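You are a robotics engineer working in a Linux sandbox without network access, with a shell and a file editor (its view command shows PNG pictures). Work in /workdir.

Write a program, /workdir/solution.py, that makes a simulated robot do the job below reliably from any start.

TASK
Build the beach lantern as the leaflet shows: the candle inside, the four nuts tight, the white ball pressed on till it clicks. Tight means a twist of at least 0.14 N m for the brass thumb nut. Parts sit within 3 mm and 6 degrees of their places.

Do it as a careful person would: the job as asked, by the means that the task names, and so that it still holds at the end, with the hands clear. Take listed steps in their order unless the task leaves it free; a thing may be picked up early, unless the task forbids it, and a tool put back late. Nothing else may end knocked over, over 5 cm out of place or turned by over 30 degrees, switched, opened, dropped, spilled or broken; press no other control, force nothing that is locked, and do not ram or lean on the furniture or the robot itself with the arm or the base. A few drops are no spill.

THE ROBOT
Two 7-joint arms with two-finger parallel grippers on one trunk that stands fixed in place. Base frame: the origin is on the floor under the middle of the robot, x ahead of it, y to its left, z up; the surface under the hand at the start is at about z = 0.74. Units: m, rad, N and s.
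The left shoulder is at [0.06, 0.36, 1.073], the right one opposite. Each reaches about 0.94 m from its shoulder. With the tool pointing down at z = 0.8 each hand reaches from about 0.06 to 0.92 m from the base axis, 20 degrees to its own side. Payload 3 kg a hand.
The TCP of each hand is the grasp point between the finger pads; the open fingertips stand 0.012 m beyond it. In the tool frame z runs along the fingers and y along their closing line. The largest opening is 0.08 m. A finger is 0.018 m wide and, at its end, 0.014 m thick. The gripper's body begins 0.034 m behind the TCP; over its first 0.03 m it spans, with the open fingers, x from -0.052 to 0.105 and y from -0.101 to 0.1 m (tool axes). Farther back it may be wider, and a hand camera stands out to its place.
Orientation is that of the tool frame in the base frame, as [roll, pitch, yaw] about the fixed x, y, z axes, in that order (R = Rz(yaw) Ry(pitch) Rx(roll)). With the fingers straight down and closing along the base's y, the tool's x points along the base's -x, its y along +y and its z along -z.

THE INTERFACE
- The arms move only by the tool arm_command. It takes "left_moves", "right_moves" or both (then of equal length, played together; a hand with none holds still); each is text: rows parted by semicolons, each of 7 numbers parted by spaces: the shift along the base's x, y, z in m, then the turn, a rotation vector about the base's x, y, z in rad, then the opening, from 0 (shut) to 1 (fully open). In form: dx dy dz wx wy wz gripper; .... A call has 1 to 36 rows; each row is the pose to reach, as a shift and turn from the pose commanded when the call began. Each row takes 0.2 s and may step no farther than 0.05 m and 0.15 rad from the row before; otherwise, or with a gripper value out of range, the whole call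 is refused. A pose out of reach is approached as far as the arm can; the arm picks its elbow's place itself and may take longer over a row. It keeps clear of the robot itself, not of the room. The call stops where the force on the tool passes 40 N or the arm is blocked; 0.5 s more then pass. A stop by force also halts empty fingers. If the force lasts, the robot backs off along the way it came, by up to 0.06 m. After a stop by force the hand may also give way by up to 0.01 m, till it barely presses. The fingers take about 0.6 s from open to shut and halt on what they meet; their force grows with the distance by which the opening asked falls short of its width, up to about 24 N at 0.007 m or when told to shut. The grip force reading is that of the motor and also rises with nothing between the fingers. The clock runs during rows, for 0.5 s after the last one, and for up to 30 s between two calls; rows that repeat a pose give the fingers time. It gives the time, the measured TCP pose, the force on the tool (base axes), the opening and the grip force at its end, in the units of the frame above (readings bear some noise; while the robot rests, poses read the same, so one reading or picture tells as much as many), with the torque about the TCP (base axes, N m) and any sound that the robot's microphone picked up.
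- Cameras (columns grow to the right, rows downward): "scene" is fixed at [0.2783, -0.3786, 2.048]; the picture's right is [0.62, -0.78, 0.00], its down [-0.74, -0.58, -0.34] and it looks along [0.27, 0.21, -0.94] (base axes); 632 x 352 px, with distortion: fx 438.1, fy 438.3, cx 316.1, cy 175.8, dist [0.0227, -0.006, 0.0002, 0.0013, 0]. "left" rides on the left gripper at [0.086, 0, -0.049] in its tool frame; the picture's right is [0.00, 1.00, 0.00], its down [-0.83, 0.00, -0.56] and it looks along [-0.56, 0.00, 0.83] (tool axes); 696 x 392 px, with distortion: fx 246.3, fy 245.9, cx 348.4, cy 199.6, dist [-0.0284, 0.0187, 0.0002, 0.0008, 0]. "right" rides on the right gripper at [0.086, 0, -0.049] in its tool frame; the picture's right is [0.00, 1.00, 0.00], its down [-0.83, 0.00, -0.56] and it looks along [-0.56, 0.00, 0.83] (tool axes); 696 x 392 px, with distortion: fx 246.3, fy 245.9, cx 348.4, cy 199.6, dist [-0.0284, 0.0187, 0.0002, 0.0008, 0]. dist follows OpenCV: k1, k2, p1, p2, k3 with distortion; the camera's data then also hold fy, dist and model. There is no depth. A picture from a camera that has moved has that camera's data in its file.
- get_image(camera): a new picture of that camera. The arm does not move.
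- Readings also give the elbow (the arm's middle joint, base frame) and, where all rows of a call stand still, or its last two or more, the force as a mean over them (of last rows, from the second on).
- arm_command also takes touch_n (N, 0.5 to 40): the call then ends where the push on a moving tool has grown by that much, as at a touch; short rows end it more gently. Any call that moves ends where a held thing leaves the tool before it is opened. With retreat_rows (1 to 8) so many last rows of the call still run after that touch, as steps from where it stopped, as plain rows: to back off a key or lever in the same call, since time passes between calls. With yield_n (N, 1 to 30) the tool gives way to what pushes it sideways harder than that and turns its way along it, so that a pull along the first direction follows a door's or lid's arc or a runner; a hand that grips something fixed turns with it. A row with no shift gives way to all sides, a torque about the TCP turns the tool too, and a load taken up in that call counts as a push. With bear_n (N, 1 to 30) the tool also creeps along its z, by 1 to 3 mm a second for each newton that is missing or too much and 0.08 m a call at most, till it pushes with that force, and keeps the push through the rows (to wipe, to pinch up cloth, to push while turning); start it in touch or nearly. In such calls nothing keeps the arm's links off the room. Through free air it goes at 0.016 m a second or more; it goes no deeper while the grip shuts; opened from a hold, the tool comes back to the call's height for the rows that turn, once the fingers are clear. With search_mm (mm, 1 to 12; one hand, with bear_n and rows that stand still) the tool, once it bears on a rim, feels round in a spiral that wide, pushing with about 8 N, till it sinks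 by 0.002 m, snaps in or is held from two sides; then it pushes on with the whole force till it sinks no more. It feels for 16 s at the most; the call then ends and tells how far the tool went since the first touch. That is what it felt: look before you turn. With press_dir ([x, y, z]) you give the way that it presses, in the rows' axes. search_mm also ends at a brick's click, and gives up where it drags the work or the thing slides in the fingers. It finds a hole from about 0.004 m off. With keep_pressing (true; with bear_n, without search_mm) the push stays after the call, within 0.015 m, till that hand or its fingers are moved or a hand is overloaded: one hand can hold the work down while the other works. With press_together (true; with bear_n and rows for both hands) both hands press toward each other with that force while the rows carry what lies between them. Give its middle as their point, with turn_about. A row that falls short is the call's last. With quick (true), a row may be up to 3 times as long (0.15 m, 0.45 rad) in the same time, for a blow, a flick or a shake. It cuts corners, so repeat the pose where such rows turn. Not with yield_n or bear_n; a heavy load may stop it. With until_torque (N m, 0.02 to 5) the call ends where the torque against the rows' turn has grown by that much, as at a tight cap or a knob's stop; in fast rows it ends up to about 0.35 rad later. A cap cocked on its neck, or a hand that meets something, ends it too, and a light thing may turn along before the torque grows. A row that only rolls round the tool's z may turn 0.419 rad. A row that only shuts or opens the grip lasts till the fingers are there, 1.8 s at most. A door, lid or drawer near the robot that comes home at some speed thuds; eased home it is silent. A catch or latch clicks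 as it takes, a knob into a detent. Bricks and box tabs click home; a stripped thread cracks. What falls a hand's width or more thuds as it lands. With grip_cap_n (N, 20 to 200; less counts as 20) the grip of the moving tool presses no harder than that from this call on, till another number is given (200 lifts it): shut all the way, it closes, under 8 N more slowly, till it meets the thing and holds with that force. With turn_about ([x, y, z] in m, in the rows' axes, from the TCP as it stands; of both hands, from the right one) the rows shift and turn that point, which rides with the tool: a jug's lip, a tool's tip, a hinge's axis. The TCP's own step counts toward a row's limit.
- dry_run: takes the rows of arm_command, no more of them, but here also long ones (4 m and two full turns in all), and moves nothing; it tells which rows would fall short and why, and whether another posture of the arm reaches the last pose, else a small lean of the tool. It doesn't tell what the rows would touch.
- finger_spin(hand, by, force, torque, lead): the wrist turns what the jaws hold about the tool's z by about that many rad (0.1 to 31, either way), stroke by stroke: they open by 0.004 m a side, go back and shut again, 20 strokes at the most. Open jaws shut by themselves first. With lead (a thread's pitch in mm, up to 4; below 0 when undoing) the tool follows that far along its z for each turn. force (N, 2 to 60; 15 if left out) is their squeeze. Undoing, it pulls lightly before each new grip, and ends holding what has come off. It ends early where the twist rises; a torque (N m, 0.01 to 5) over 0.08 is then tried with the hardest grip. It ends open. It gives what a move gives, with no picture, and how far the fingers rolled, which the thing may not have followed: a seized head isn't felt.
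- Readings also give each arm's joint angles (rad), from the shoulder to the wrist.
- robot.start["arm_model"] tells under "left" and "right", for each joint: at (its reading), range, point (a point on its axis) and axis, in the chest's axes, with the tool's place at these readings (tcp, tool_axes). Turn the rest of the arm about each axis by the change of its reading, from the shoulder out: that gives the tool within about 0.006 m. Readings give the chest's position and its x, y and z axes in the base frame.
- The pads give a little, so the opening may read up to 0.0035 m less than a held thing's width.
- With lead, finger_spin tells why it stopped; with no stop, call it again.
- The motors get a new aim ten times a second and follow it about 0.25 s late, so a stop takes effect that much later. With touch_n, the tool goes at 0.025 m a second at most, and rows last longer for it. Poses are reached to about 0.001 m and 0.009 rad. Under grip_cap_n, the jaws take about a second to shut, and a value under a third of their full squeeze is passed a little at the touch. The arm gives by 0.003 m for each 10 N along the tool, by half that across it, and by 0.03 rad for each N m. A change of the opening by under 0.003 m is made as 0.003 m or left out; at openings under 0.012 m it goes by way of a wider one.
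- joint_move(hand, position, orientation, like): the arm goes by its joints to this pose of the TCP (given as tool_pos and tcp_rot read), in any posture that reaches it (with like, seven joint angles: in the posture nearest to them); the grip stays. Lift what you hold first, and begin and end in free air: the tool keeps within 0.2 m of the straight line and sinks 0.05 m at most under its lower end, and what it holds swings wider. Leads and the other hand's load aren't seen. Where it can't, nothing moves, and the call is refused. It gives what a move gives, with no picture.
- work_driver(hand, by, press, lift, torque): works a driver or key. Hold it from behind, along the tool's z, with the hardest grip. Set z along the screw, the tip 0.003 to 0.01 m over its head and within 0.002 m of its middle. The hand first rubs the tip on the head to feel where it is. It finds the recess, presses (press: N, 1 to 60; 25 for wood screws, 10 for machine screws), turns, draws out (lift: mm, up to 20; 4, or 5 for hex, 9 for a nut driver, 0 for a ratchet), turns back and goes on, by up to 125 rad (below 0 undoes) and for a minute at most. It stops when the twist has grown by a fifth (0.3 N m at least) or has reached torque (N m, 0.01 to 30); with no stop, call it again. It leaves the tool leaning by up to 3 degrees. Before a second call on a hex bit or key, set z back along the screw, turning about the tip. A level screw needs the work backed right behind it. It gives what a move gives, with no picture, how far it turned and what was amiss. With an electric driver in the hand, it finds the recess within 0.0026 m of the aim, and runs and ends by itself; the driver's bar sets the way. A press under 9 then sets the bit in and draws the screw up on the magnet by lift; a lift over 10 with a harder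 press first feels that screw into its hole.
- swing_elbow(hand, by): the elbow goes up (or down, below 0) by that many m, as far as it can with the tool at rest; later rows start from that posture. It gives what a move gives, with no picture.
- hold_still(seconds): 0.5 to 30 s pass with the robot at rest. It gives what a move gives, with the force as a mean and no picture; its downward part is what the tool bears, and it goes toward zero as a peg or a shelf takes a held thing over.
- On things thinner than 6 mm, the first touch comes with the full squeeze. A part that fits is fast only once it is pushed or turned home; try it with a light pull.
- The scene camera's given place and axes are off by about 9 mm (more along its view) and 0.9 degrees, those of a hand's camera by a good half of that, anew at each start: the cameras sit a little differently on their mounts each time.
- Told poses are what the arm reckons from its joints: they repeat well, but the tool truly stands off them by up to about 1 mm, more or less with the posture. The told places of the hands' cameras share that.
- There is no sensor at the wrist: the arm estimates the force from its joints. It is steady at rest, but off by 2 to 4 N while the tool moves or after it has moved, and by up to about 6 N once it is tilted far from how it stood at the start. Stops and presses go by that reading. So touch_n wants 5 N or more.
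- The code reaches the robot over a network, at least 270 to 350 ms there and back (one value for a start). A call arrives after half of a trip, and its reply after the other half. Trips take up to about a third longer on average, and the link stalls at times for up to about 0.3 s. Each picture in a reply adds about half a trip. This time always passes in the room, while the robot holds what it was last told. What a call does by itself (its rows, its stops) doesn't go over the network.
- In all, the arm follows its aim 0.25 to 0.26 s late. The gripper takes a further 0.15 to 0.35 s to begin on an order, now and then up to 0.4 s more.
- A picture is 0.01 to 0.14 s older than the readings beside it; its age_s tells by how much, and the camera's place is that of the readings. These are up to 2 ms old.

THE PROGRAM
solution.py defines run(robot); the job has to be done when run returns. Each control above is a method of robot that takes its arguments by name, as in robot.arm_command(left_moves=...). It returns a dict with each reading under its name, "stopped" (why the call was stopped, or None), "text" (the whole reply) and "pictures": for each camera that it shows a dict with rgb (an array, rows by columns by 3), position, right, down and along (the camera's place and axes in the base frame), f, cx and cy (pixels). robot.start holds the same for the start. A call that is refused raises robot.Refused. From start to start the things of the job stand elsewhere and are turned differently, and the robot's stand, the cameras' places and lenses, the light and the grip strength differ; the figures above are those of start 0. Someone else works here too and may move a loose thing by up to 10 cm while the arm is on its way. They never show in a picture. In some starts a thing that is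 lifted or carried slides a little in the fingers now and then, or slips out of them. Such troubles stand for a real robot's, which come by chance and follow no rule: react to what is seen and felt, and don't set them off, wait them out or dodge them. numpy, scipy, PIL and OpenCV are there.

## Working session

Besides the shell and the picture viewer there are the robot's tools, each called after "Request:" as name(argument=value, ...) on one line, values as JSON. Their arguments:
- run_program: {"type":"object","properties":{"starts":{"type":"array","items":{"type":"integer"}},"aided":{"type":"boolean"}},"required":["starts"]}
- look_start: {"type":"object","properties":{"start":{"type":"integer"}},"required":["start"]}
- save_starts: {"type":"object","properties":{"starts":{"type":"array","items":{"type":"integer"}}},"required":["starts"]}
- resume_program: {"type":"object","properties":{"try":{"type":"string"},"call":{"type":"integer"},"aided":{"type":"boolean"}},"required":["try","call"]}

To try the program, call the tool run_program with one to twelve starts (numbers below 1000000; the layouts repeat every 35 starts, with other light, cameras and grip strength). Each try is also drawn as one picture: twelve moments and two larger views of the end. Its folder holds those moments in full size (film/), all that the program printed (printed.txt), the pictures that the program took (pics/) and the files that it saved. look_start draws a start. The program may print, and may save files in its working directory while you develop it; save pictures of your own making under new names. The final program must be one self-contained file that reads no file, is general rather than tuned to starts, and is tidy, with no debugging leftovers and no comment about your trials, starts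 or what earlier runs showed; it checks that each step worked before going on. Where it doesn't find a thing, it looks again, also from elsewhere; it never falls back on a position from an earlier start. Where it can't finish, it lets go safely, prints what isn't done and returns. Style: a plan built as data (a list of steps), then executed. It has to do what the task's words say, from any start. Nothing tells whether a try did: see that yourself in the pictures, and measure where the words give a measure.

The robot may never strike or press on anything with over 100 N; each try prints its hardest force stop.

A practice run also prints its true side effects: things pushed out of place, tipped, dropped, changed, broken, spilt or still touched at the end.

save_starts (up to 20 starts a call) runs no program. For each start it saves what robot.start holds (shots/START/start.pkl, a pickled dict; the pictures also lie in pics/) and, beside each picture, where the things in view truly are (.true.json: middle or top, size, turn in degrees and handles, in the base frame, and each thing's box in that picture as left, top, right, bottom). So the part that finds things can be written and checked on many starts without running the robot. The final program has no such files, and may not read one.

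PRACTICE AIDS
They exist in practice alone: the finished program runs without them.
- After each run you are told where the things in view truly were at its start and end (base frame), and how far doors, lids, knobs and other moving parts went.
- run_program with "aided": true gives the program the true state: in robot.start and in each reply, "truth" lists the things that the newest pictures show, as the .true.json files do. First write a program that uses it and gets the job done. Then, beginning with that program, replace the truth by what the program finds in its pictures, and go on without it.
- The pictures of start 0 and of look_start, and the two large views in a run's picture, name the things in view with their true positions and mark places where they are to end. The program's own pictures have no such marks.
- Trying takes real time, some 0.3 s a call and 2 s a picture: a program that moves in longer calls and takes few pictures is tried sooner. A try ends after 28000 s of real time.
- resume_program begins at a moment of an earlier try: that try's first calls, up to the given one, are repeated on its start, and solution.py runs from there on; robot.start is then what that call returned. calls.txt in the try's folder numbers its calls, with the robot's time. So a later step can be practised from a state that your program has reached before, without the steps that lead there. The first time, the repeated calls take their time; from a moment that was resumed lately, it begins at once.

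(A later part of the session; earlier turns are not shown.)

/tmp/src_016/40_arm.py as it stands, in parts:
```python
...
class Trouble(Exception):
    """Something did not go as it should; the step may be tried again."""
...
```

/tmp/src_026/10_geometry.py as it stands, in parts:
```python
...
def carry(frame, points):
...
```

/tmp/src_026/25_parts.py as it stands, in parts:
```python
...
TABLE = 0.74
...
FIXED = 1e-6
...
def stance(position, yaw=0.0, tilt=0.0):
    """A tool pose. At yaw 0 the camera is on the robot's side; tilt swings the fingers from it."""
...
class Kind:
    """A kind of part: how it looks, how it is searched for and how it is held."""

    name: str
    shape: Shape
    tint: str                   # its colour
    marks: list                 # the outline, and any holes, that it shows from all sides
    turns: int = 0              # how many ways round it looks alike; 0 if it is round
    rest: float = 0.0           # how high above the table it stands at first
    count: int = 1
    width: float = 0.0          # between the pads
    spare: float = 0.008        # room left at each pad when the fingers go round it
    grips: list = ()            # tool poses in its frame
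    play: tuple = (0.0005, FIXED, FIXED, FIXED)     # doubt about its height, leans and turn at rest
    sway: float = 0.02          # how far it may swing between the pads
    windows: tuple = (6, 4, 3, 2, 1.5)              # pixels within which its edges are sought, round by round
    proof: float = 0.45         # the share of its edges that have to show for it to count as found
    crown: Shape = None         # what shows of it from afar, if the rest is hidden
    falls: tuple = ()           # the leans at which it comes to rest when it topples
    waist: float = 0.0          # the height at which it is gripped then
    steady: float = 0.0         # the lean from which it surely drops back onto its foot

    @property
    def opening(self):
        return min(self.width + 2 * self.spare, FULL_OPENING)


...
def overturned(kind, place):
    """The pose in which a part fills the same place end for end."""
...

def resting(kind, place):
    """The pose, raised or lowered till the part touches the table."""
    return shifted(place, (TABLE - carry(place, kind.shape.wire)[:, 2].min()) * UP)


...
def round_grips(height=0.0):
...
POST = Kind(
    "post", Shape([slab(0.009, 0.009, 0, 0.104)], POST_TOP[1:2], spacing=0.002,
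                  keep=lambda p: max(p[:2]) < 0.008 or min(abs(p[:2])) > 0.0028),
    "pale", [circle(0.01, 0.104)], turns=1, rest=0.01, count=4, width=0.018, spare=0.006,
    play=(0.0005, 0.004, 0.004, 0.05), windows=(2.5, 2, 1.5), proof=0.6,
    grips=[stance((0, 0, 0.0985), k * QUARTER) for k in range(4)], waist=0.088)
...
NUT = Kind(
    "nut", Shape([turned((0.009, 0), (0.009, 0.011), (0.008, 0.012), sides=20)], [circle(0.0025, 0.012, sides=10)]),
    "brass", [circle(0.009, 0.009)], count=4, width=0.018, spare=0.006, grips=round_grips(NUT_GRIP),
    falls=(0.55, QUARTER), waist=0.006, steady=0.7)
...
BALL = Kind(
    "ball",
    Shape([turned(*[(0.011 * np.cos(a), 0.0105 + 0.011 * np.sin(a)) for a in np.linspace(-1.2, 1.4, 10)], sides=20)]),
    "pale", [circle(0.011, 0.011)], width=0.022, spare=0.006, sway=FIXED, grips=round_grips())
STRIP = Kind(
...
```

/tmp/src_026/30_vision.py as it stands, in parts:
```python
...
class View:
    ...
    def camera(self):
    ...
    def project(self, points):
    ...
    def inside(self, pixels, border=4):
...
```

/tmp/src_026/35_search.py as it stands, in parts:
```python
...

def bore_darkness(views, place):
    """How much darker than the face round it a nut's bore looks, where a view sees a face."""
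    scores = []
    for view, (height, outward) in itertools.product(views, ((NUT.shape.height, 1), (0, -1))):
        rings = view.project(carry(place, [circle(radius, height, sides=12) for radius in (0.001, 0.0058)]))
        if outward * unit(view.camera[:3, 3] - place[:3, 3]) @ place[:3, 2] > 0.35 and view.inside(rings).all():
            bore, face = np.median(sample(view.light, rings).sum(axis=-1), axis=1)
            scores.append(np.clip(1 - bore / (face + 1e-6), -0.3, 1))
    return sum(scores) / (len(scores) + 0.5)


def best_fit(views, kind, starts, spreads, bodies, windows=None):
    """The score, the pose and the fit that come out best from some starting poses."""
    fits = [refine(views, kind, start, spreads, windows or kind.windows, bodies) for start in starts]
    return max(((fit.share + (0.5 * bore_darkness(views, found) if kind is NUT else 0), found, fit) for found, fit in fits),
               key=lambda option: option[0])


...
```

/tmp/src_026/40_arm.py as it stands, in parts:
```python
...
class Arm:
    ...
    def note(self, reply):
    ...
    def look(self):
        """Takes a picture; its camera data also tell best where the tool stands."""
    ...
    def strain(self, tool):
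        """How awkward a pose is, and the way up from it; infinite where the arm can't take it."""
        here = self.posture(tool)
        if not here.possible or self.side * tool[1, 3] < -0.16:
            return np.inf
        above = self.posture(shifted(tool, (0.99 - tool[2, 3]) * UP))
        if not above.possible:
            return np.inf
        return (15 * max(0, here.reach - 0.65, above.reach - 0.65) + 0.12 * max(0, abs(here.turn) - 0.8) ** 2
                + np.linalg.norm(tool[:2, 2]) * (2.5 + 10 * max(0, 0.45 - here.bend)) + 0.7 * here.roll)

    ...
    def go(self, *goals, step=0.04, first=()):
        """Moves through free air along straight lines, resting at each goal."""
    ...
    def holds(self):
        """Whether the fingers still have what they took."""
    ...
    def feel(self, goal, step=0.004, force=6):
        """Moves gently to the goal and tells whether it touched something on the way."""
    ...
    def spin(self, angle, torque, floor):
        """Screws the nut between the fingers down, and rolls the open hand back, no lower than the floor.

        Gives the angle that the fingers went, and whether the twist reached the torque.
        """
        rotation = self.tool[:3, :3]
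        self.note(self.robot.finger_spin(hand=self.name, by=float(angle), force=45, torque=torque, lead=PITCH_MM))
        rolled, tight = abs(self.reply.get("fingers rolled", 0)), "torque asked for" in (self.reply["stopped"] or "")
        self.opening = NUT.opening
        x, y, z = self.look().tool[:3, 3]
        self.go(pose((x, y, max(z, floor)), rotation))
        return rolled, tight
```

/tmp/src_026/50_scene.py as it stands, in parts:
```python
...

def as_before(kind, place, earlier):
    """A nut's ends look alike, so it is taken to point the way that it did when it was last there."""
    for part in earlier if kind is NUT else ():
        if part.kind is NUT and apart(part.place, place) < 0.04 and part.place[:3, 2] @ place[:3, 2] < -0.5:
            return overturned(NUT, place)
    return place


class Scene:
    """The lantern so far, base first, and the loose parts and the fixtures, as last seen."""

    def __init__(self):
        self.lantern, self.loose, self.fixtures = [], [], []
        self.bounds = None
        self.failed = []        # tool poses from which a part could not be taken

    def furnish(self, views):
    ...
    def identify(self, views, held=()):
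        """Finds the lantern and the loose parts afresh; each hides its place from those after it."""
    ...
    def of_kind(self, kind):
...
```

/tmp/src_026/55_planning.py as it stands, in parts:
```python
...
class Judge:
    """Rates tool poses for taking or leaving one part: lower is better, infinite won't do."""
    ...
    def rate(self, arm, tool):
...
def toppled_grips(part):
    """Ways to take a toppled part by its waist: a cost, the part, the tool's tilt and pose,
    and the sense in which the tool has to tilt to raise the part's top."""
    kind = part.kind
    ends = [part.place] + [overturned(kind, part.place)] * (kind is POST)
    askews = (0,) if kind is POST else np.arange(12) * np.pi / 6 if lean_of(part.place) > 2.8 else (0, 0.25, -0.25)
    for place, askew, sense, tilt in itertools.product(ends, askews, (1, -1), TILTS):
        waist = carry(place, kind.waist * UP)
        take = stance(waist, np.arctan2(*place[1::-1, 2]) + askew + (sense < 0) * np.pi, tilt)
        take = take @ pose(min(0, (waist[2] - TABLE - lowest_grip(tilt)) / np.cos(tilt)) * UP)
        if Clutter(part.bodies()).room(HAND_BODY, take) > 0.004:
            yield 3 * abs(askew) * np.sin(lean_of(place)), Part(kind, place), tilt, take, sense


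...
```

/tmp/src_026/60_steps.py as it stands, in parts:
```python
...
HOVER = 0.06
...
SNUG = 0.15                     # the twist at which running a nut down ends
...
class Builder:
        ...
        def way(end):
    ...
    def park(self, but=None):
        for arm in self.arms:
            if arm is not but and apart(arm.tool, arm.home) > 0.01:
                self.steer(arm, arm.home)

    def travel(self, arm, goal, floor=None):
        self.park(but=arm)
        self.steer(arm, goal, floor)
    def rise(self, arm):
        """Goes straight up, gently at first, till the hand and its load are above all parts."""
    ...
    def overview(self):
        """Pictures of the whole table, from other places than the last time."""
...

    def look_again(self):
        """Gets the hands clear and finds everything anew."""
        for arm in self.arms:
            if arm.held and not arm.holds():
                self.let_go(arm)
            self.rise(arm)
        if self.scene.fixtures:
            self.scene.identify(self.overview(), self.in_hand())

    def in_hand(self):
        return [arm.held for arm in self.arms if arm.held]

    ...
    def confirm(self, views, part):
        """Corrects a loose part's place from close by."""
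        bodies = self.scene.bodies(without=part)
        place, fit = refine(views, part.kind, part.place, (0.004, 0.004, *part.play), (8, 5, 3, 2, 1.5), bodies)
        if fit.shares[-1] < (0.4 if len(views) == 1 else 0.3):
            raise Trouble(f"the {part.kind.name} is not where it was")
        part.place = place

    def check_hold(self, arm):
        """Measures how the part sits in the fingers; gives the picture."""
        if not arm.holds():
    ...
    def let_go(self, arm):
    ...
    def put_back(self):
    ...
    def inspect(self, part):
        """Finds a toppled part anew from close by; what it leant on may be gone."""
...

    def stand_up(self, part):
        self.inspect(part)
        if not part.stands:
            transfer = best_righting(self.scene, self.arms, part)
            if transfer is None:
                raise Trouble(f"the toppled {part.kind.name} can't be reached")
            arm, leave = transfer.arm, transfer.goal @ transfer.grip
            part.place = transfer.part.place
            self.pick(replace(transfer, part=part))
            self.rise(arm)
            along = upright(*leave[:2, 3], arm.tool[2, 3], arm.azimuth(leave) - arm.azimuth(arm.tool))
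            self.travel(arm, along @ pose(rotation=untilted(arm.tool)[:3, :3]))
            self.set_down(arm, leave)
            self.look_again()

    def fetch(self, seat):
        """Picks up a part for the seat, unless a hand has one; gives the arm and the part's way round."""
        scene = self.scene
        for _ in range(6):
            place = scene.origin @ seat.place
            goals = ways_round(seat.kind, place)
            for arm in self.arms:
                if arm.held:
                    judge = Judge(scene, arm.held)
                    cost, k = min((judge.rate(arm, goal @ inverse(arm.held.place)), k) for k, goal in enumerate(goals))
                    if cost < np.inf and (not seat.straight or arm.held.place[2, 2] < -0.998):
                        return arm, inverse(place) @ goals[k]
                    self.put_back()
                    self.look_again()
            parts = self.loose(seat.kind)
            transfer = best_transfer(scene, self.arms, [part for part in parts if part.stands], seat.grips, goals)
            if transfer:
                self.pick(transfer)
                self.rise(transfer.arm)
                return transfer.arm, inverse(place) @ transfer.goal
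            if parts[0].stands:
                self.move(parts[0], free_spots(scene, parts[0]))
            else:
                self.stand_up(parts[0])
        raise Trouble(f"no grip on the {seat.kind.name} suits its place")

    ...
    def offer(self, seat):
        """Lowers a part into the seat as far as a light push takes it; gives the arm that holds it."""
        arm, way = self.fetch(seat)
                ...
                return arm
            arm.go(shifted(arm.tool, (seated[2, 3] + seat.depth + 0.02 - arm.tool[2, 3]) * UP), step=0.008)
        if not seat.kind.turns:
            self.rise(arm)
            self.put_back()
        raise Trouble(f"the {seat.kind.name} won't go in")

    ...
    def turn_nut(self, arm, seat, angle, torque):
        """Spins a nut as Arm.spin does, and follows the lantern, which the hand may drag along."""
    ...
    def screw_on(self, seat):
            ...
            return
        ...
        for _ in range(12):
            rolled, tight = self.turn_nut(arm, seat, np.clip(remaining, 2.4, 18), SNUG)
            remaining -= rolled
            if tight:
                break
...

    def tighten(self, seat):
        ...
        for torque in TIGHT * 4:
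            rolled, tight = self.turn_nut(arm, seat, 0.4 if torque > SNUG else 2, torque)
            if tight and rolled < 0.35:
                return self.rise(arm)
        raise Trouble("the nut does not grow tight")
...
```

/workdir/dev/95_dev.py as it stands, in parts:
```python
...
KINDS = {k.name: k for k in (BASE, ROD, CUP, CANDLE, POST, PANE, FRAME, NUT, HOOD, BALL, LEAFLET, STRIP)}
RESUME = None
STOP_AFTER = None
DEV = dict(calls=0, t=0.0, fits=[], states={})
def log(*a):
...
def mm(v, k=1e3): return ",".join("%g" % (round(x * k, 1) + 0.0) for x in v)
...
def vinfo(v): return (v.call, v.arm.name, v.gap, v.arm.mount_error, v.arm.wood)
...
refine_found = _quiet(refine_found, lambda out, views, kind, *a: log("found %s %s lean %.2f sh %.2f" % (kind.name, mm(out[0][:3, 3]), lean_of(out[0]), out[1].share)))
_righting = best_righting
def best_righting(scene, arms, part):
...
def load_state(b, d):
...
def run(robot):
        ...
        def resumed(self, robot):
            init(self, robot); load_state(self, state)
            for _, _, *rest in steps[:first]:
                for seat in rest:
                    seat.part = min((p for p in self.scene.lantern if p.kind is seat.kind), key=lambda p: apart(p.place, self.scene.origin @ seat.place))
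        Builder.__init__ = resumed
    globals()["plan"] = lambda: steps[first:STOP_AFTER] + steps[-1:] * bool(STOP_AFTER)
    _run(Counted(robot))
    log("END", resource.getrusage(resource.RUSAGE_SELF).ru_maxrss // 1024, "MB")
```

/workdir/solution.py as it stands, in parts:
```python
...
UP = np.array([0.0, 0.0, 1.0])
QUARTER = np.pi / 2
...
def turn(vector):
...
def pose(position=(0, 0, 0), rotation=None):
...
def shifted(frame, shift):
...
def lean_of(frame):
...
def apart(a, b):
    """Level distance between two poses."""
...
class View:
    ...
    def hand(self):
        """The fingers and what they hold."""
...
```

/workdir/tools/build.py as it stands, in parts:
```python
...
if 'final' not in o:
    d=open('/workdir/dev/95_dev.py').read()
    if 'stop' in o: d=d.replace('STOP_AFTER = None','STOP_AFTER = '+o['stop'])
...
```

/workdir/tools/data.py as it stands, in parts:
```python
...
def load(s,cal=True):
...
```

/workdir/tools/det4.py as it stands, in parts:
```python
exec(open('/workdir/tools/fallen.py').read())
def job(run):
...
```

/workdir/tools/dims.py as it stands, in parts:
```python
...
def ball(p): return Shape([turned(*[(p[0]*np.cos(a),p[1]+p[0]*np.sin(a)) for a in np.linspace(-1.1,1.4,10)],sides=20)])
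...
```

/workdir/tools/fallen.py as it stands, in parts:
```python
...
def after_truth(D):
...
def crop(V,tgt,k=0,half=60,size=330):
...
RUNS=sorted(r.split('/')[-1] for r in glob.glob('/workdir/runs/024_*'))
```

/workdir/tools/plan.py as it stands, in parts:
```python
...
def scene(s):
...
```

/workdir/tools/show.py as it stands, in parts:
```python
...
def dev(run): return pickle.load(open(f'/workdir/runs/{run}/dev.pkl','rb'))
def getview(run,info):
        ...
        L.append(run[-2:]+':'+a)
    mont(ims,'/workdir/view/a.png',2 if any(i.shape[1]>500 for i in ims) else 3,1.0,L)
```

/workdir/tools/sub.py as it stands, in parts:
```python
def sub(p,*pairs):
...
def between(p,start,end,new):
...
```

View /workdir/runs/026_start145/film.png

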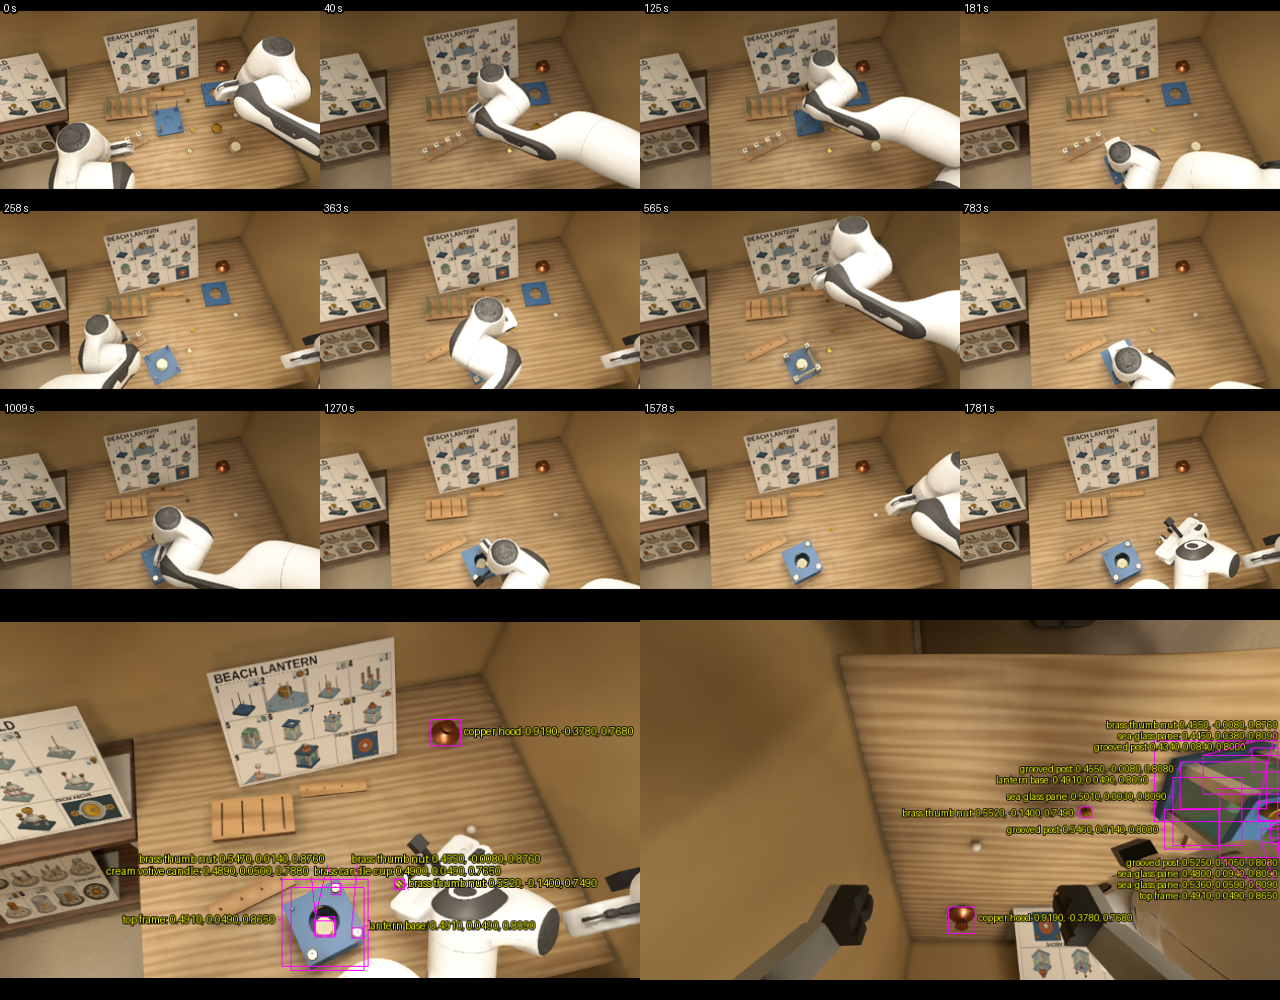

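```bash
cd /workdir; python3 - <<'E'
import pickle,numpy as np
np.set_printoptions(precision=4,suppress=True,linewidth=220)
D=pickle.load(open('/workdir/runs/026_start145/dev.pkl','rb'))
for c,h,name,p,rot,el,j,F,gap in D['trace']:
    if c>=612: print(c,h,np.array(p),np.array(rot),np.array(j),np.array(F))
E
ls runs/026_start145/pics | tail -5; cat runs/026_start145/pics/$(ls runs/026_start145/pics | grep json | grep -v true | tail -1) | head -c 600
```

```text
612 right [ 0.4956 -0.1638  0.9325] [ 3.142  0.298 -2.718] [ 0.223 -0.052  0.206  2.658  0.037  0.237 -0.028] [ 0.8 -0.2 -1.5]
614 right [ 0.5522 -0.1401  0.9312] [ 3.14   0.002 -1.328] [ 0.232  0.173  0.188  2.244 -0.047  0.728 -1.361] [ 0.  -0.5 -0.3]
616 right [ 0.5244 -0.1512  0.9323] [-3.138 -0.398 -2.714] [ 0.302  0.286  0.129  2.021 -0.04   1.234  0.026] [ 0.6 -1.6 -2.9]
618 right [ 0.55   -0.34    1.0503] [3.138 0.    3.142] [ 0.093 -0.145 -0.051  2.295 -0.003  0.993  0.044] [-1.  -2.8 -1.5]
619 right [ 0.3801 -0.3798  1.0493] [3.138 0.    3.142] [ 0.026 -0.716 -0.087  2.779 -0.061  1.079 -0.01 ] [ 0.3 -0.2 -2. ]
620 left [ 0.5465 -0.1441  0.8155] [ 3.138 -0.719  0.543] [ 0.696  0.859  0.312  1.545 -1.175  1.073 -0.93 ] [ 2.2  1.  -0.1]
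622 left [ 0.5461 -0.1449  0.7727] [-3.135 -0.789  0.533] [ 0.756  0.956  0.262  1.487 -1.239  1.089 -0.864] [ 2.1 -0.6  0.9]
624 left [ 0.5465 -0.1459  0.7554] [ 3.14  -0.794  0.557] [ 0.77   1.002  0.25   1.449 -1.241  1.093 -0.84 ] [ 1.8 -0.5  0.8]
625 left [ 0.5471 -0.1449  0.9036] [ 3.138 -0.794  0.557] [ 0.73   0.712  0.307  1.574 -1.129  1.183 -0.99 ] [ 1.5 -0.2 -0.7]
626 left [ 0.547  -0.1451  0.9032] [ 3.138 -0.795  0.557] [ 0.73   0.714  0.305  1.573 -1.129  1.183 -0.99 ] [ 1.4 -0.3 -0.7]
627 left [ 0.547  -0.1451  0.9033] [ 3.138 -0.795  0.557] [ 0.73   0.714  0.305  1.573 -1.129  1.183 -0.99 ] [ 1.5 -0.3 -0.7]
628 left [ 0.547  -0.1451  0.9033] [ 3.138 -0.795  0.557] [ 0.73   0.714  0.305  1.573 -1.129  1.183 -0.99 ] [ 1.5 -0.3 -0.7]
629 left [ 0.547  -0.1451  0.9033] [ 3.138 -0.795  0.557] [ 0.73   0.714  0.305  1.573 -1.129  1.183 -0.99 ] [ 1.5 -0.3 -0.6]
675_right.png
680_left.json
680_left.png
682_left.json
682_left.png
{"position": [0.5687, -0.1314, 0.8683], "right": [0.511, -0.8596, -0.0049], "down": [-0.8444, -0.5008, -0.1902], "along": [0.1611, 0.1014, -0.9818], "f": 246.3, "cx": 348.4, "cy": 199.6, "fy": 245.9, "dist": [-0.0284, 0.0187, 0.0002, 0.0008, 0], "model": "radial", "age_s": 0.037}
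```

```bash
cd /workdir; cat tools/show.py | head -30; cat > /tmp/v.py <<'E'
exec(open('/workdir/tools/fallen.py').read())
for run in RUNS:
    D=dev(run)
    if 'after' not in D: continue
    print(run,[{k:v for k,v in t.items() if k not in('box','name','size')} for t in after_truth(D) if 'ball' in t['name']])
    print('     ',[(t['name'][-6:],t.get('tilt')) for t in after_truth(D) if t.get('tilt',0)>5 and 'pane' not in t['name']])
run='026_start163'; D=dev(run)
F=[f for f in D['fits'] if f[0] in('stand','held') and f[2]=='ball']
print(len(F)); ims=[]
seen=set()
for f in F:
    i=f[1][-1]
    if f[0]=='held' and len([1 for s in seen if 0<i[0]-s<30]): continue
    seen.add(i[0]); v=getview(run,i); im=np.ascontiguousarray(crop([v],carry(f[4],[0,0,0.0105]),half=40,size=240)); cv2.putText(im,'%s %d'%(f[0],i[0]),(5,20),0,0.6,(0,0,255),2); ims.append(im)
while len(ims)%6: ims.append(ims[0]*0)
cv2.imwrite('/workdir/view/a.png',np.vstack([np.hstack(ims[k:k+6]) for k in range(0,len(ims),6)]))
E
python3 /tmp/v.py
```

```text
"""show.py RUN fit [fit ...]   overlays; 'cNNN' shows a whole picture"""
exec(open('/workdir/tools/data.py').read())
KINDS={k.name:k for k in (BASE,ROD,CUP,CANDLE,POST,PANE,FRAME,NUT,HOOD,BALL)}
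def dev(run): return pickle.load(open(f'/workdir/runs/{run}/dev.pkl','rb'))
def getview(run,info):
    call,name,gap,me,wood=info; a=FakeArm(name); a.gap=gap; a.mount_error=me; a.wood=wood
    v=from_png(picfile(run,call),a); v.call=call; return v
def picfile(run,call):
    calls=[int(l.split()[0]) for l in open(f'/workdir/runs/{run}/calls.txt') if 'get_image' in l]
    files=sorted((f for f in glob.glob(f'/workdir/runs/{run}/pics/*t.png') if '/000_' not in f),key=lambda f:int(f.split('/')[-1].split('_')[0]))
    return files[calls.index(call)-len(calls)]
def dots(v,P,size=440):
    c=np.round((P.min(0)+P.max(0))/2); half=int(np.ptp(P,axis=0).max()/2+14); scale=size/(2*half+1)
    im=cv2.resize(cv2.getRectSubPix(np.clip(bgr(v)*1.2,0,255).astype('u1'),(2*half+1,2*half+1),tuple(c.astype(float))),(size,size),interpolation=cv2.INTER_CUBIC)
    for p in P: cv2.circle(im,tuple((((p-c+half+0.5)*scale-0.5)*4).round().astype(int)),4,(255,0,255),-1,cv2.LINE_AA,2)
    return rot(im)
def tile(v,K,pl,size=440):
    s=Sighting(v,K.shape,lambda x:inverse(v.camera)@pl); P=s.predict(None)
    c=np.round((P.min(0)+P.max(0))/2); half=int(np.ptp(P,axis=0).max()/2+12)
    return cv2.resize(overlay(v,[(K.shape,pl)],half,size/(2*half+1),centre=c),(size,size))
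if __name__=='__main__':
    ims=[];L=[]
    for a in sys.argv[1:]:
        if '_' in a: run=a; D=dev(run); continue
        if a[0]=='c': ims.append(rot(cv2.imread(picfile(run,int(a[1:])))))
        elif D['fits'][int(a)][0]=='group':
            how,infos,parts,around,_=D['fits'][int(a)]; v=getview(run,infos[-1]); P=[Part(KINDS[n],p) for n,p in parts]; A=P+[Part(KINDS[n],p) for n,p in around]
            px=np.vstack([Sighting(v,q.kind.shape,lambda x:inverse(v.camera)@q.place,[b for o in A if o is not q and o.kind is not BASE for b in o.bodies()]).predict(None) for q in P])
            ims.append(dots(v,px))
        else:
024_start0 []
      []
024_start1 []
      []
024_start10 []
      []
024_start11 []
      [('r hood', 142)]
024_start13 [{'centre': [0.569, -0.077, 0.75], 'yaw': 90.0, 'tilt': 0, 'foot_top_z': [0.74, 0.76]}]
      []
024_start16 []
      [('r hood', 18)]
024_start19 []
      [('r hood', 120)]
024_start21 []
      []
024_start22 []
      [('d post', 90)]
024_start25 []
      [('r hood', 119)]
024_start3 []
      [('d post', 90), ('r hood', 11)]
024_start9 []
      [('r hood', 120)]
72
```

View /workdir/view/a.png

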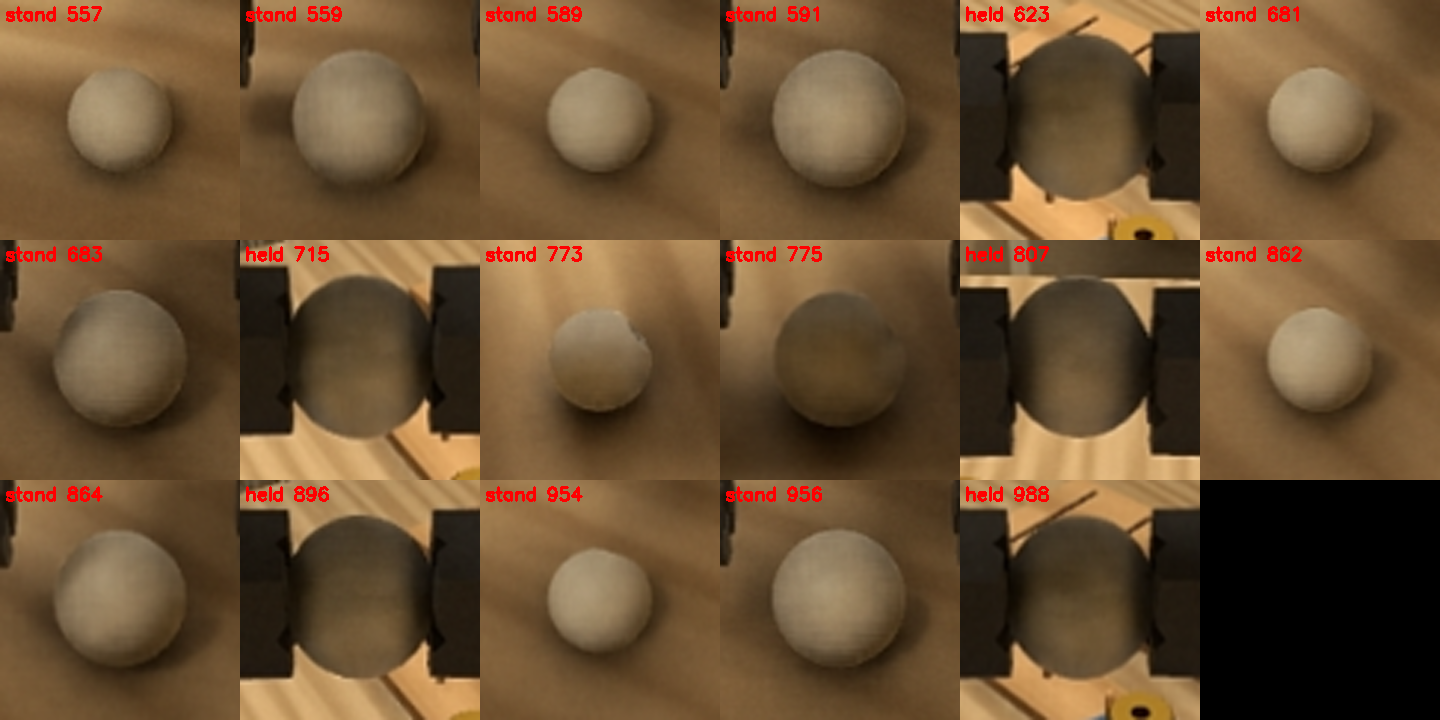

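```bash
cd /workdir; cat > /tmp/v.py <<'E'
exec(open('/workdir/tools/fallen.py').read())
run='026_start163'; D=dev(run); ims=[]
print([ (c,t) for c,T in D.get('truths',{}).items() for t in T or [] if 'ball' in t['name']][-1:])
for S in D['surveys'][-5:]:
    for i in S:
        v=getview(run,i); tgt=np.array([0.694,-0.215,0.7505]); d=v.camera[:3,3]-tgt
        if v.inside(v.project(tgt),15) and np.linalg.norm(d)<0.5:
            im=np.ascontiguousarray(crop([v],tgt,half=14,size=180)); cv2.putText(im,'%d %.0f'%(i[0],np.degrees(np.arctan2(d[1],d[0]))),(5,20),0,0.6,(0,0,255),2); ims.append(im)
ims=ims[:24]
while len(ims)%8: ims.append(ims[0]*0)
cv2.imwrite('/workdir/view/a.png',np.vstack([np.hstack(ims[k:k+8]) for k in range(0,len(ims),8)]))
E
python3 /tmp/v.py
for p in "152:not to be seen" "142:not to be seen" "154:grow tight" "154:won't go in" "171:turns with" "166:not where" "163:missed" "152:met something"; do r=026_start${p%%:*}; echo "== $p"; grep -B7 "RAISED.*${p#*:}" runs/$r/log.txt | cut -c1-210 | head -8; done
```

```text
[]
== 152:not to be seen
[560 1645] f203 guide 458.4,-13.7 y117.8 d 0.3,-0.8 sh 0.75 9
[562 1648] seated 458.6,-14.1,885.7 left to go 0.3,0.2 rot 0,0,0 
[563 1651] R   459,-13.2,891.3 F -1.4,-1.2,0.1 gap 0.0174 TOUCH 
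[564 1651] PROUD nut 5.2
[565 1715] R finger_spin {'by': 18.0, 'torque': 0.15} 459.4,-13.5,889.4 F -0.2,-0.7,-1.6 gap 0.0284  {'fingers rolled': 17.628, 'strokes': 7}
[568 1720] f220 LANTERN 438.6,-76.1 y117.5
[569 1786] R finger_spin {'by': 18.0, 'torque': 0.15} 459.4,-13.4,887.5 F 0.1,-0.9,0.4 gap 0.0284  {'fingers rolled': 17.802, 'strokes': 7}
[572 1791] RAISED Trouble('the lantern is not to be seen')
== 142:not to be seen
[448 1321] f178 guide 541.8,-39.7 y-15.8 d -0.1,-0.2 sh 0.85 11
[450 1324] seated 542.2,-41.2,883.8 left to go -0.1,0 rot 0,0,0 
[451 1327] L   543.1,-42.3,889.4 F 1.2,1.3,1.1 gap 0.0174 TOUCH 
[452 1327] PROUD nut 6.2
[453 1391] L finger_spin {'by': 18.0, 'torque': 0.15} 541.3,-42.1,887.7 F 0.4,-0.5,-0.9 gap 0.0284  {'fingers rolled': 17.994, 'strokes': 7}
[456 1396] f195 LANTERN 512.2,19.3 y-19.4
[457 1463] L finger_spin {'by': 18.0, 'torque': 0.15} 537.6,-43.9,885.6 F 1.2,0.4,0.2 gap 0.0284  {'fingers rolled': 17.994, 'strokes': 7}
[460 1468] RAISED Trouble('the lantern is not to be seen')
== 154:grow tight
[511 1672] f335 LANTERN 438.2,-94.3 y-14.8
[512 1680] L finger_spin {'by': 0.4, 'torque': 0.2} 496.4,-61.7,884.6 F 1.8,0.9,-0.5 gap 0.0295  {'fingers rolled': 0.401, 'strokes': 1}
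[515 1682] f338 LANTERN 438.2,-94.2 y-14.8
[516 1690] L finger_spin {'by': 0.4, 'torque': 0.17} 496.3,-61.9,885.2 F 2.1,0.4,-1 gap 0.0295  {'fingers rolled': 0.401, 'strokes': 1}
[519 1692] f341 LANTERN 438.3,-93.9 y-14.8
[520 1707] L finger_spin {'by': 2.0, 'torque': 0.15} 496.9,-61.6,884.8 F 1.9,0.4,-0.4 gap 0.0295 the twist at the wrist rose to the torque asked for {'fingers rolled': 0.384, 'strokes': 2}
[523 1709] f344 LANTERN 438.3,-94 y-14.8
[523 1709] RAISED Trouble('the nut does not grow tight')
== 154:won't go in
[689 2091] f436 guide 439.3,-94 y-13.8 d -0.2,0 sh 0.80 70
[691 2094] f437 held hood d -0.1,0.1,-0.3 0.1,1.1,0 gap 0.0371
[691 2094] f438 lantern 439.2,-94.1 y-13.9 d -0.2,0 sh 0.58 119
[691 2094] f439 guide 439.1,-94.1 y-13.9 d -0.1,0 sh 0.73 61
[693 2097] seated 441.1,-93.8,902.1 left to go 0,-0.1 rot 0,0,0 (0, -0.0008)
[694 2100] R   442,-93.1,904.5 F -0.9,-0.6,2.3 gap 0.0371 TOUCH 
[699 2116] R   691.7,-433.3,780.9 F 0.7,-1.1,1.7 gap 0.0371 TOUCH 
[701 2120] RAISED Trouble("the hood won't go in")
== 171:turns with
[582 1803] STEP 18 tighten nut 2
[587 1815] f228 lantern 480.7,40.5 y8.2 d 0.3,-1.3 sh 0.68 116
[587 1815] f229 guide 440.9,-12.9 y8.2 d 0,-0.2 sh 0.70 21
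[589 1818] f230 lantern 480.6,40.5 y8.2 d -0.1,0 sh 0.64 98
[589 1818] f231 guide 441,-13 y8.2 d 0.3,-0.3 sh 0.58 18
[591 1833] L finger_spin {'by': 0.4, 'torque': 0.2} 439.8,-13.5,884 F -0.4,-0.7,1.3 gap 0.0284 the twist at the wrist rose to the torque asked for {'fingers rolled': 0.017, 'strokes': 2}
[594 1835] f248 LANTERN 500.1,9.3 y-26.3
[594 1835] RAISED Trouble('the lantern turns with the nut')
== 166:not where
[520 1578] f308 guide 439.6,-26.6 y0.9 d 0.1,-1.2 sh 0.70 21
[522 1581] f309 lantern 486.7,22 y1.1 d 0.9,-0.3 sh 0.62 115
[522 1581] f310 guide 440.6,-26.6 y1.1 d 0,-0.7 sh 0.63 19
[524 1597] L finger_spin {'by': 0.4, 'torque': 0.2} 440.5,-27.6,885.2 F 0,-0.4,-2 gap 0.0286 the twist at the wrist rose to the torque asked for {'fingers rolled': 0.157, 'strokes': 2}
[527 1599] f327 LANTERN 492.3,12.3 y-8.2
[528 1604] STEP 19 tighten nut 3
[532 1616] f328 lantern 493.6,12.8 y-8.3 d 1.3,0.5 sh 0.30 102
[532 1616] RAISED Trouble('the lantern is not where it was')
== 163:missed
[0 0] STEP 0 look over the table
[48 85] FOUND base:626,-113 rame:725,-313 post:624,27 post:623,177 post:624,77 post:624,127 pane:742,89 pane:728,239 pane:737,139 pane:733,190 hood:729,-453 ndle:460,-196 cup:605,-274 nut:473,104 nut:473,-418 n
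[48 85] STEP 1 bring the base within reach
[50 119] f0 nut 516.5,6.2,740.1 y0.0 d0.6 sh 0.73 27
[52 122] f1 nut 516.5,6.6,740.1 y0.0 d0.4 sh 0.46 47
[54 127] RAISED Trouble('the fingers missed the nut')
== 152:met something
[112 276] STEP 3 stand the candle in the cup
[115 287] f15 candle 560.7,-28.1,740.1 y-0.0 d5.7 sh 0.14 9
[115 287] RAISED Trouble('the candle is not where it was')
[141 344] FOUND rame:765,-236 post:646,152 post:644,102 post:651,252 post:649,202 pane:788,102 pane:781,151 pane:767,249 pane:774,200 hood:708,-458 ndle:627,-67 nut:527,47 nut:550,118 nut:902,-303 nut/0.53:729,
[141 344] STEP 3 stand the candle in the cup
[144 362] f17 candle 625.6,-65.8,740 y-0.0 d1.9 sh 0.89 59
[145 366] L   625.6,-66.5,801.2 F -1.5,0.2,2.9 gap 0.056 TOUCH 
[145 366] RAISED Trouble('the hand met something on its way to the candle')
```

View /workdir/view/a.png

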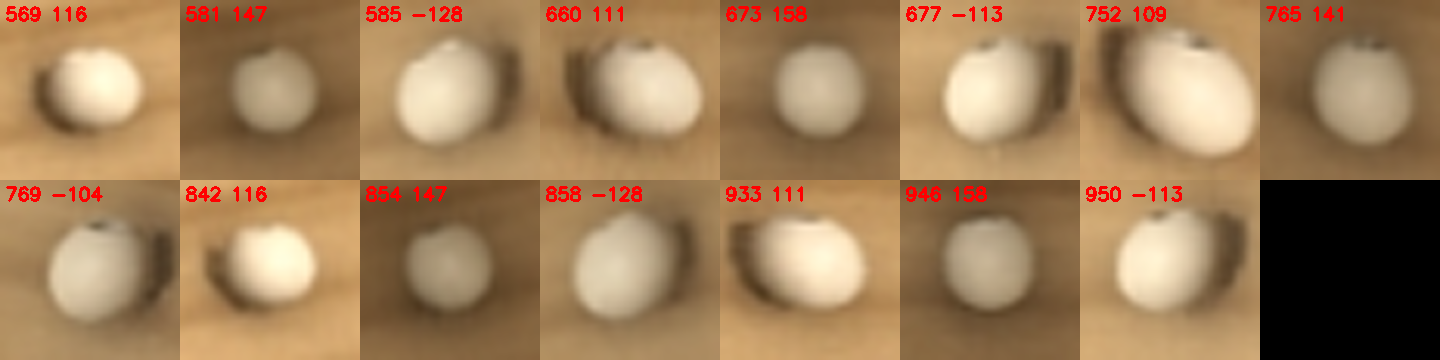

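```bash
cd /workdir; grep -E "STEP (17|18|19|20)|finger_spin.*'by': (0.4|2.0)" runs/026_start154/log.txt | sed -E "s/the twist at the wrist rose to the torque asked for/TIGHT/; s/finger_spin//; s/F [-0-9.,]+ gap//" | cut -c1-130 | head -48; echo; for r in runs/026_*; do echo -n "$(basename $r) "; awk '/STEP (18|19|20|21) /{printf "%s ", last} /finger_spin/{match($0,/torque.: [0-9.]+/); t=substr($0,RSTART+9,RLENGTH-9); match($0,/rolled.: [0-9.]+/); last=t "/" substr($0,RSTART+9,RLENGTH-9) (index($0,"asked for")?"":"!")}' $r/log.txt; grep -c -E "snap" $r/log.txt; done
```

```text
[437 1464] STEP 17 tighten nut 1
[444 1488] L  {'by': 0.4, 'torque': 0.2} 496.6,-61.9,884.4  0.0295  {'fingers rolled': 0.401, 'strokes': 1}
[448 1498] L  {'by': 0.4, 'torque': 0.18} 496.5,-62.1,884.8  0.0295  {'fingers rolled': 0.401, 'strokes': 1}
[452 1508] L  {'by': 0.4, 'torque': 0.2} 496.5,-62.1,884.5  0.0295  {'fingers rolled': 0.401, 'strokes': 1}
[456 1518] L  {'by': 0.4, 'torque': 0.17} 496.4,-62.3,884.5  0.0295  {'fingers rolled': 0.401, 'strokes': 1}
[460 1535] L  {'by': 2.0, 'torque': 0.15} 496.4,-62.8,885.2  0.0295 TIGHT {'fingers rolled': 0.401, 'strokes': 2}
[464 1545] L  {'by': 0.4, 'torque': 0.2} 496.5,-62.7,885.2  0.0295  {'fingers rolled': 0.401, 'strokes': 1}
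[468 1555] L  {'by': 0.4, 'torque': 0.18} 496.4,-62.5,885.2  0.0295  {'fingers rolled': 0.401, 'strokes': 1}
[472 1565] L  {'by': 0.4, 'torque': 0.2} 496.5,-62.4,885.1  0.0295  {'fingers rolled': 0.401, 'strokes': 1}
[476 1575] L  {'by': 0.4, 'torque': 0.17} 496.5,-62.7,884.9  0.0295  {'fingers rolled': 0.401, 'strokes': 1}
[480 1592] L  {'by': 2.0, 'torque': 0.15} 496.7,-61.8,885.4  0.0295 TIGHT {'fingers rolled': 0.384, 'strokes': 2}
[484 1603] L  {'by': 0.4, 'torque': 0.2} 496.8,-62.3,885.2  0.0295  {'fingers rolled': 0.401, 'strokes': 1}
[488 1613] L  {'by': 0.4, 'torque': 0.18} 496.7,-62.1,885.4  0.0295  {'fingers rolled': 0.401, 'strokes': 1}
[492 1623] L  {'by': 0.4, 'torque': 0.2} 497.1,-62.4,885.4  0.0295  {'fingers rolled': 0.401, 'strokes': 1}
[496 1633] L  {'by': 0.4, 'torque': 0.17} 496.4,-61.7,884.9  0.0295  {'fingers rolled': 0.401, 'strokes': 1}
[500 1650] L  {'by': 2.0, 'torque': 0.15} 496.4,-61.7,884.8  0.0295 TIGHT {'fingers rolled': 0.384, 'strokes': 2}
[504 1660] L  {'by': 0.4, 'torque': 0.2} 496.4,-61.9,884.8  0.0295  {'fingers rolled': 0.401, 'strokes': 1}
[508 1670] L  {'by': 0.4, 'torque': 0.18} 496.4,-61.6,884.5  0.0295  {'fingers rolled': 0.401, 'strokes': 1}
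[512 1680] L  {'by': 0.4, 'torque': 0.2} 496.4,-61.7,884.6  0.0295  {'fingers rolled': 0.401, 'strokes': 1}
[516 1690] L  {'by': 0.4, 'torque': 0.17} 496.3,-61.9,885.2  0.0295  {'fingers rolled': 0.401, 'strokes': 1}
[520 1707] L  {'by': 2.0, 'torque': 0.15} 496.9,-61.6,884.8  0.0295 TIGHT {'fingers rolled': 0.384, 'strokes': 2}
[548 1765] STEP 17 tighten nut 1
[555 1787] L  {'by': 0.4, 'torque': 0.2} 496.5,-62,884.6  0.0295  {'fingers rolled': 0.401, 'strokes': 1}
[559 1797] L  {'by': 0.4, 'torque': 0.18} 496.5,-62.1,884.5  0.0295  {'fingers rolled': 0.401, 'strokes': 1}
[563 1807] L  {'by': 0.4, 'torque': 0.2} 496.8,-61.6,884.9  0.0295  {'fingers rolled': 0.401, 'strokes': 1}
[567 1824] L  {'by': 0.4, 'torque': 0.17} 496.9,-61.5,885.1  0.0295  {'fingers rolled': 0.401, 'strokes': 2}
[571 1840] L  {'by': 2.0, 'torque': 0.15} 497,-61.1,884.7  0.0292 TIGHT {'fingers rolled': 0.017, 'strokes': 2}
[575 1845] STEP 18 tighten nut 2
[581 1866] L  {'by': 0.4, 'torque': 0.2} 381.8,-128.6,884.6  0.0286 TIGHT {'fingers rolled': 0.14, 'strokes': 2}
[585 1872] STEP 19 tighten nut 3
[591 1893] L  {'by': 0.4, 'torque': 0.2} 406.1,-38.1,884.7  0.0286 TIGHT {'fingers rolled': 0.035, 'strokes': 2}
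[595 1898] STEP 20 tighten nut 4
[601 1920] L  {'by': 0.4, 'torque': 0.2} 473,-154.3,885  0.0295 TIGHT {'fingers rolled': 0.157, 'strokes': 2}

026_start142 0.2/0.017 0.2/0.227 0.2/0.14 0.17/0.157 1
026_start145 0
026_start146 0.18/0.017 0.2/0.017 0.2/0.227 0.2/0.017 1
026_start148 0.18/0.017 0.2/0.017 0.2/0.227 0.2/0.244 1
026_start152 0.2/0.14 0.2/0.035 0.2/0.14 0.2/0.0 1
026_start154 0.15/0.017 0.2/0.14 0.2/0.035 0.2/0.157 0.2/0.157 0.2/0.157 1
026_start158 0.2/0.279 0.2/0.017 0.2/0.14 0.2/0.0 1
026_start160 0.18/0.017 0.2/0.017 0.2/0.017 0.2/0.157 1
026_start163 0.2/0.017 0.2/0.017 0.2/0.14 0.2/0.017 0
026_start166 0.17/0.017 0.2/0.157 0.2/0.157 0.2/0.157 0.18/0.209 1
026_start171 0.2/0.017 0.2/0.017 0.2/0.017 0.2/0.244 0.2/0.017 1
026_start173 0.18/0.017 0.2/0.017 0.18/0.017 0.2/0.017 1
```

```bash
cd /workdir; cat > /tmp/e4.py <<'E'
exec(open('/workdir/tools/sub.py').read())
sub('25_parts.py','''    steady: float = 0.0         # the lean from which it surely drops back onto its foot
''','''    steady: float = 0.0         # the most that it may lean when it is let go, to get nearer to standing
''','''sway=FIXED, grips=round_grips())''','''sway=FIXED, grips=round_grips(),
    waist=0.0105, steady=2.8)''','''def resting(kind, place):
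    """The pose, raised or lowered till the part touches the table."""
    return shifted(place, (TABLE - carry(place, kind.shape.wire)[:, 2].min()) * UP)
''','''def rolled(ball, rotation):
    """The pose of a ball that has been turned, where it lies, into an orientation."""
    return pose(carry(ball, BALL.waist * UP), rotation) @ pose(-BALL.waist * UP)


def clearance(kind, place):
    return carry(place, kind.shape.wire)[:, 2].min() - TABLE


def resting(kind, place, way=UP):
    """The pose, shifted to or fro along the way till the part touches the table."""
    return shifted(place, -clearance(kind, place) * way / way[2])
''')
sub('35_search.py','''def bore_darkness(views, place):
    """How much darker than the face round it a nut's bore looks, where a view sees a face."""
    scores = []
    for view, (height, outward) in itertools.product(views, ((NUT.shape.height, 1), (0, -1))):
''','''def bore_darkness(views, kind, place):
    """How much darker than the face round it a nut's or ball's bore looks, where a view sees into it."""
    scores = []
    for view, (height, outward) in itertools.product(views, [(0, -1)] + [(NUT.shape.height, 1)] * (kind is NUT)):
''','''bore_darkness(views, found)''','''bore_darkness(views, NUT, found)''','''def best_fit(views''','''def by_hole(views, ball):
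    """A ball's pose from where its hole shows, or None if it doesn't."""
    options = [rolled(ball, turn(yaw * UP) @ turn((0, lean, 0)))
               for lean in np.arange(0.5, np.pi, 0.08) for yaw in np.arange(0, 2 * np.pi, 0.08 / np.sin(lean))]
    scores = np.array([bore_darkness(views, BALL, option) for option in options])
    if scores.max() > 0.3:
        tops = np.array([option[:3, 2] for option in options])
        darkest = (scores > 0.75 * scores.max()) & (tops @ tops[scores.argmax()] > 0.8)
        return options[(tops @ tops[darkest].mean(axis=0)).argmax()]


def best_fit(views''')
sub('40_arm.py','''        if not here.possible or self.side * tool[1, 3] < -0.16:
''','''        if not here.possible or min(self.side * carry(tool, [(0, 0, 0), (0, 0, -0.207)])[:, 1]) < -0.16:
''','''        """How awkward a pose is, and the way up from it; infinite where the arm can't take it."""''','''        """How awkward a pose is, and the way up from it; infinite if out of reach or near the other hand."""''')
between('50_scene.py','def as_before','class Scene','''def as_before(kind, place, earlier):
    """A nut's ends look alike and a ball's hole hardly shows, so they are taken to point as they did there."""
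    for part in earlier:
        if part.kind is kind and apart(part.place, place) < 0.04:
            if kind is NUT and part.place[:3, 2] @ place[:3, 2] < -0.5:
                return overturned(NUT, place)
            if kind is BALL and not part.stands:
                return rolled(place, part.place[:3, :3])
    return place


''')
sub('55_planning.py','''    askews = (0,) if kind is POST else np.arange(12) * np.pi / 6 if lean_of(part.place) > 2.8 else (0, 0.25, -0.25)
''','''    askews = (0,) if kind is POST else (0, 0.25, -0.25)
    if kind is BALL or lean_of(part.place) > 2.8:
        askews = np.arange(-6, 6) * np.pi / 6
''')
sub('60_steps.py','''            raise Trouble(f"the {part.kind.name} is not where it was")
        part.place = place
''','''            raise Trouble(f"the {part.kind.name} is not where it was")
        if not part.stands and clearance(part.kind, place) < 0.004:
            place = resting(part.kind, place, views[-1].camera[:3, 3] - place[:3, 3])
        part.place = place
''','''    def stand_up(self, part):
        self.inspect(part)
''','''    def seek_hole(self, ball):
        """Looks at a ball from low down on each side, to see which way its hole points."""
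        judge, views = Judge(self.scene, ball), []
        for side in np.arange(4) * QUARTER:
            tools = [(stance(ball.middle + 0.015 * UP, side + off, tilt), abs(off) - 5 * tilt)
                     for off in (0, 0.3, -0.3, 0.6, -0.6) for tilt in (0.3, 0.15, 0)]
            cost, arm, tool = min(((judge.rate(arm, tool) + extra, arm, tool) for arm in self.arms for tool, extra in tools),
                                  key=lambda option: option[0])
            if cost < np.inf:
                arm.opening = BALL.opening
                self.travel(arm, shifted(tool, HOVER * UP))
                self.confirm([arm.look()], ball)
                arm.feel(pose(ball.middle + 0.015 * UP, tool[:3, :3]))
                views.append(arm.look())
                self.confirm(views, ball)
                self.rise(arm)
        found = by_hole(views, ball.place)
        ball.place = ball.place if found is None else found

    def stand_up(self, part):
        if part.kind is BALL:
            self.seek_hole(part)
        else:
            self.inspect(part)
''','for _ in range(6):\n            place','for _ in range(8):\n            place','''        if not seat.kind.turns:
            self.rise(arm)
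            self.put_back()
''','''        if seat.kind is BALL:
            arm.held.place = overturned(BALL, arm.held.place)       # its hole can't be underneath
        if not seat.kind.turns:
            self.rise(arm)
            self.put_back()
''','''            rolled, tight = self.turn_nut(arm, seat, 0.4 if torque > SNUG else 2, torque)
            if tight and rolled < 0.35:
''','''            angle, enough = (0.4, 0.35) if torque > SNUG else (2, 0.5)
            went, tight = self.turn_nut(arm, seat, angle, torque)
            if tight and went < enough:
''','''            rolled, tight = self.turn_nut(arm, seat, np.clip(remaining, 2.4, 18), SNUG)
            remaining -= rolled
''','''            went, tight = self.turn_nut(arm, seat, np.clip(remaining, 2.4, 18), SNUG)
            remaining -= went
''')
sub('40_arm.py','''        rolled, tight = abs(''','''        went, tight = abs(''','return rolled, tight','return went, tight')
between('60_steps.py','    def look_again(self):','    def in_hand','''    def get_clear(self):
        """Lifts both hands off whatever they were at, as far as they will go."""
        for arm in self.arms:
            if arm.held and not arm.holds():
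                self.let_go(arm)
            with contextlib.suppress(Trouble):
                self.rise(arm)

    def look_again(self):
        """Gets the hands clear and finds everything anew."""
        self.get_clear()
        if self.scene.fixtures:
            self.scene.identify(self.overview(), self.in_hand())

''')
sub('60_steps.py','''        for arm in self.arms:
            if arm.held and not arm.holds():
                self.let_go(arm)
            self.rise(arm)
        self.put_back()
''','''        self.get_clear()
        self.put_back()
''')
sub('/workdir/dev/95_dev.py','''_righting = best_righting''','''_by_hole = by_hole
def by_hole(views, ball):
    out = _by_hole(views, ball); DEV.setdefault("holes", []).append(([vinfo(v) for v in views], ball, out))
    log("HOLE", len(views), None if out is None else (mm(-out[:3, 2], 1), "lean %.2f dark %.2f" % (lean_of(out), bore_darkness(views, BALL, out)))); return out
_righting = best_righting''','''init(self, robot); load_state(self, state)
''','''init(self, robot); load_state(self, state)
            if LATER:
                DEV["calls"] = LATER
                for a in self.arms: a.note(robot.start); a.tool = a.reading @ a.bias
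                self.look_again()
                for p in self.scene.of_kind(BALL): p.place = overturned(BALL, p.place)
''','RESUME = None','LATER = 0\nRESUME = None')
E
python3 /tmp/e4.py; python3 tools/build.py from=026_start163:22; sed -i 's/^LATER = 0/LATER = 587/' solution.py; sed -n 583,590p runs/026_start163/calls.txt; (python3 tools/plan.py > /tmp/plan.txt 2>&1 &)
```

```text
resume 026_start163 call 555
583 1776.9 s joint_move
584 1779.5 s arm_command
585 1779.8 s get_image
586 1783.6 s arm_command
587 1784.0 s get_image
588 1790.7 s arm_command
589 1791.0 s get_image
590 1794.4 s arm_command
```

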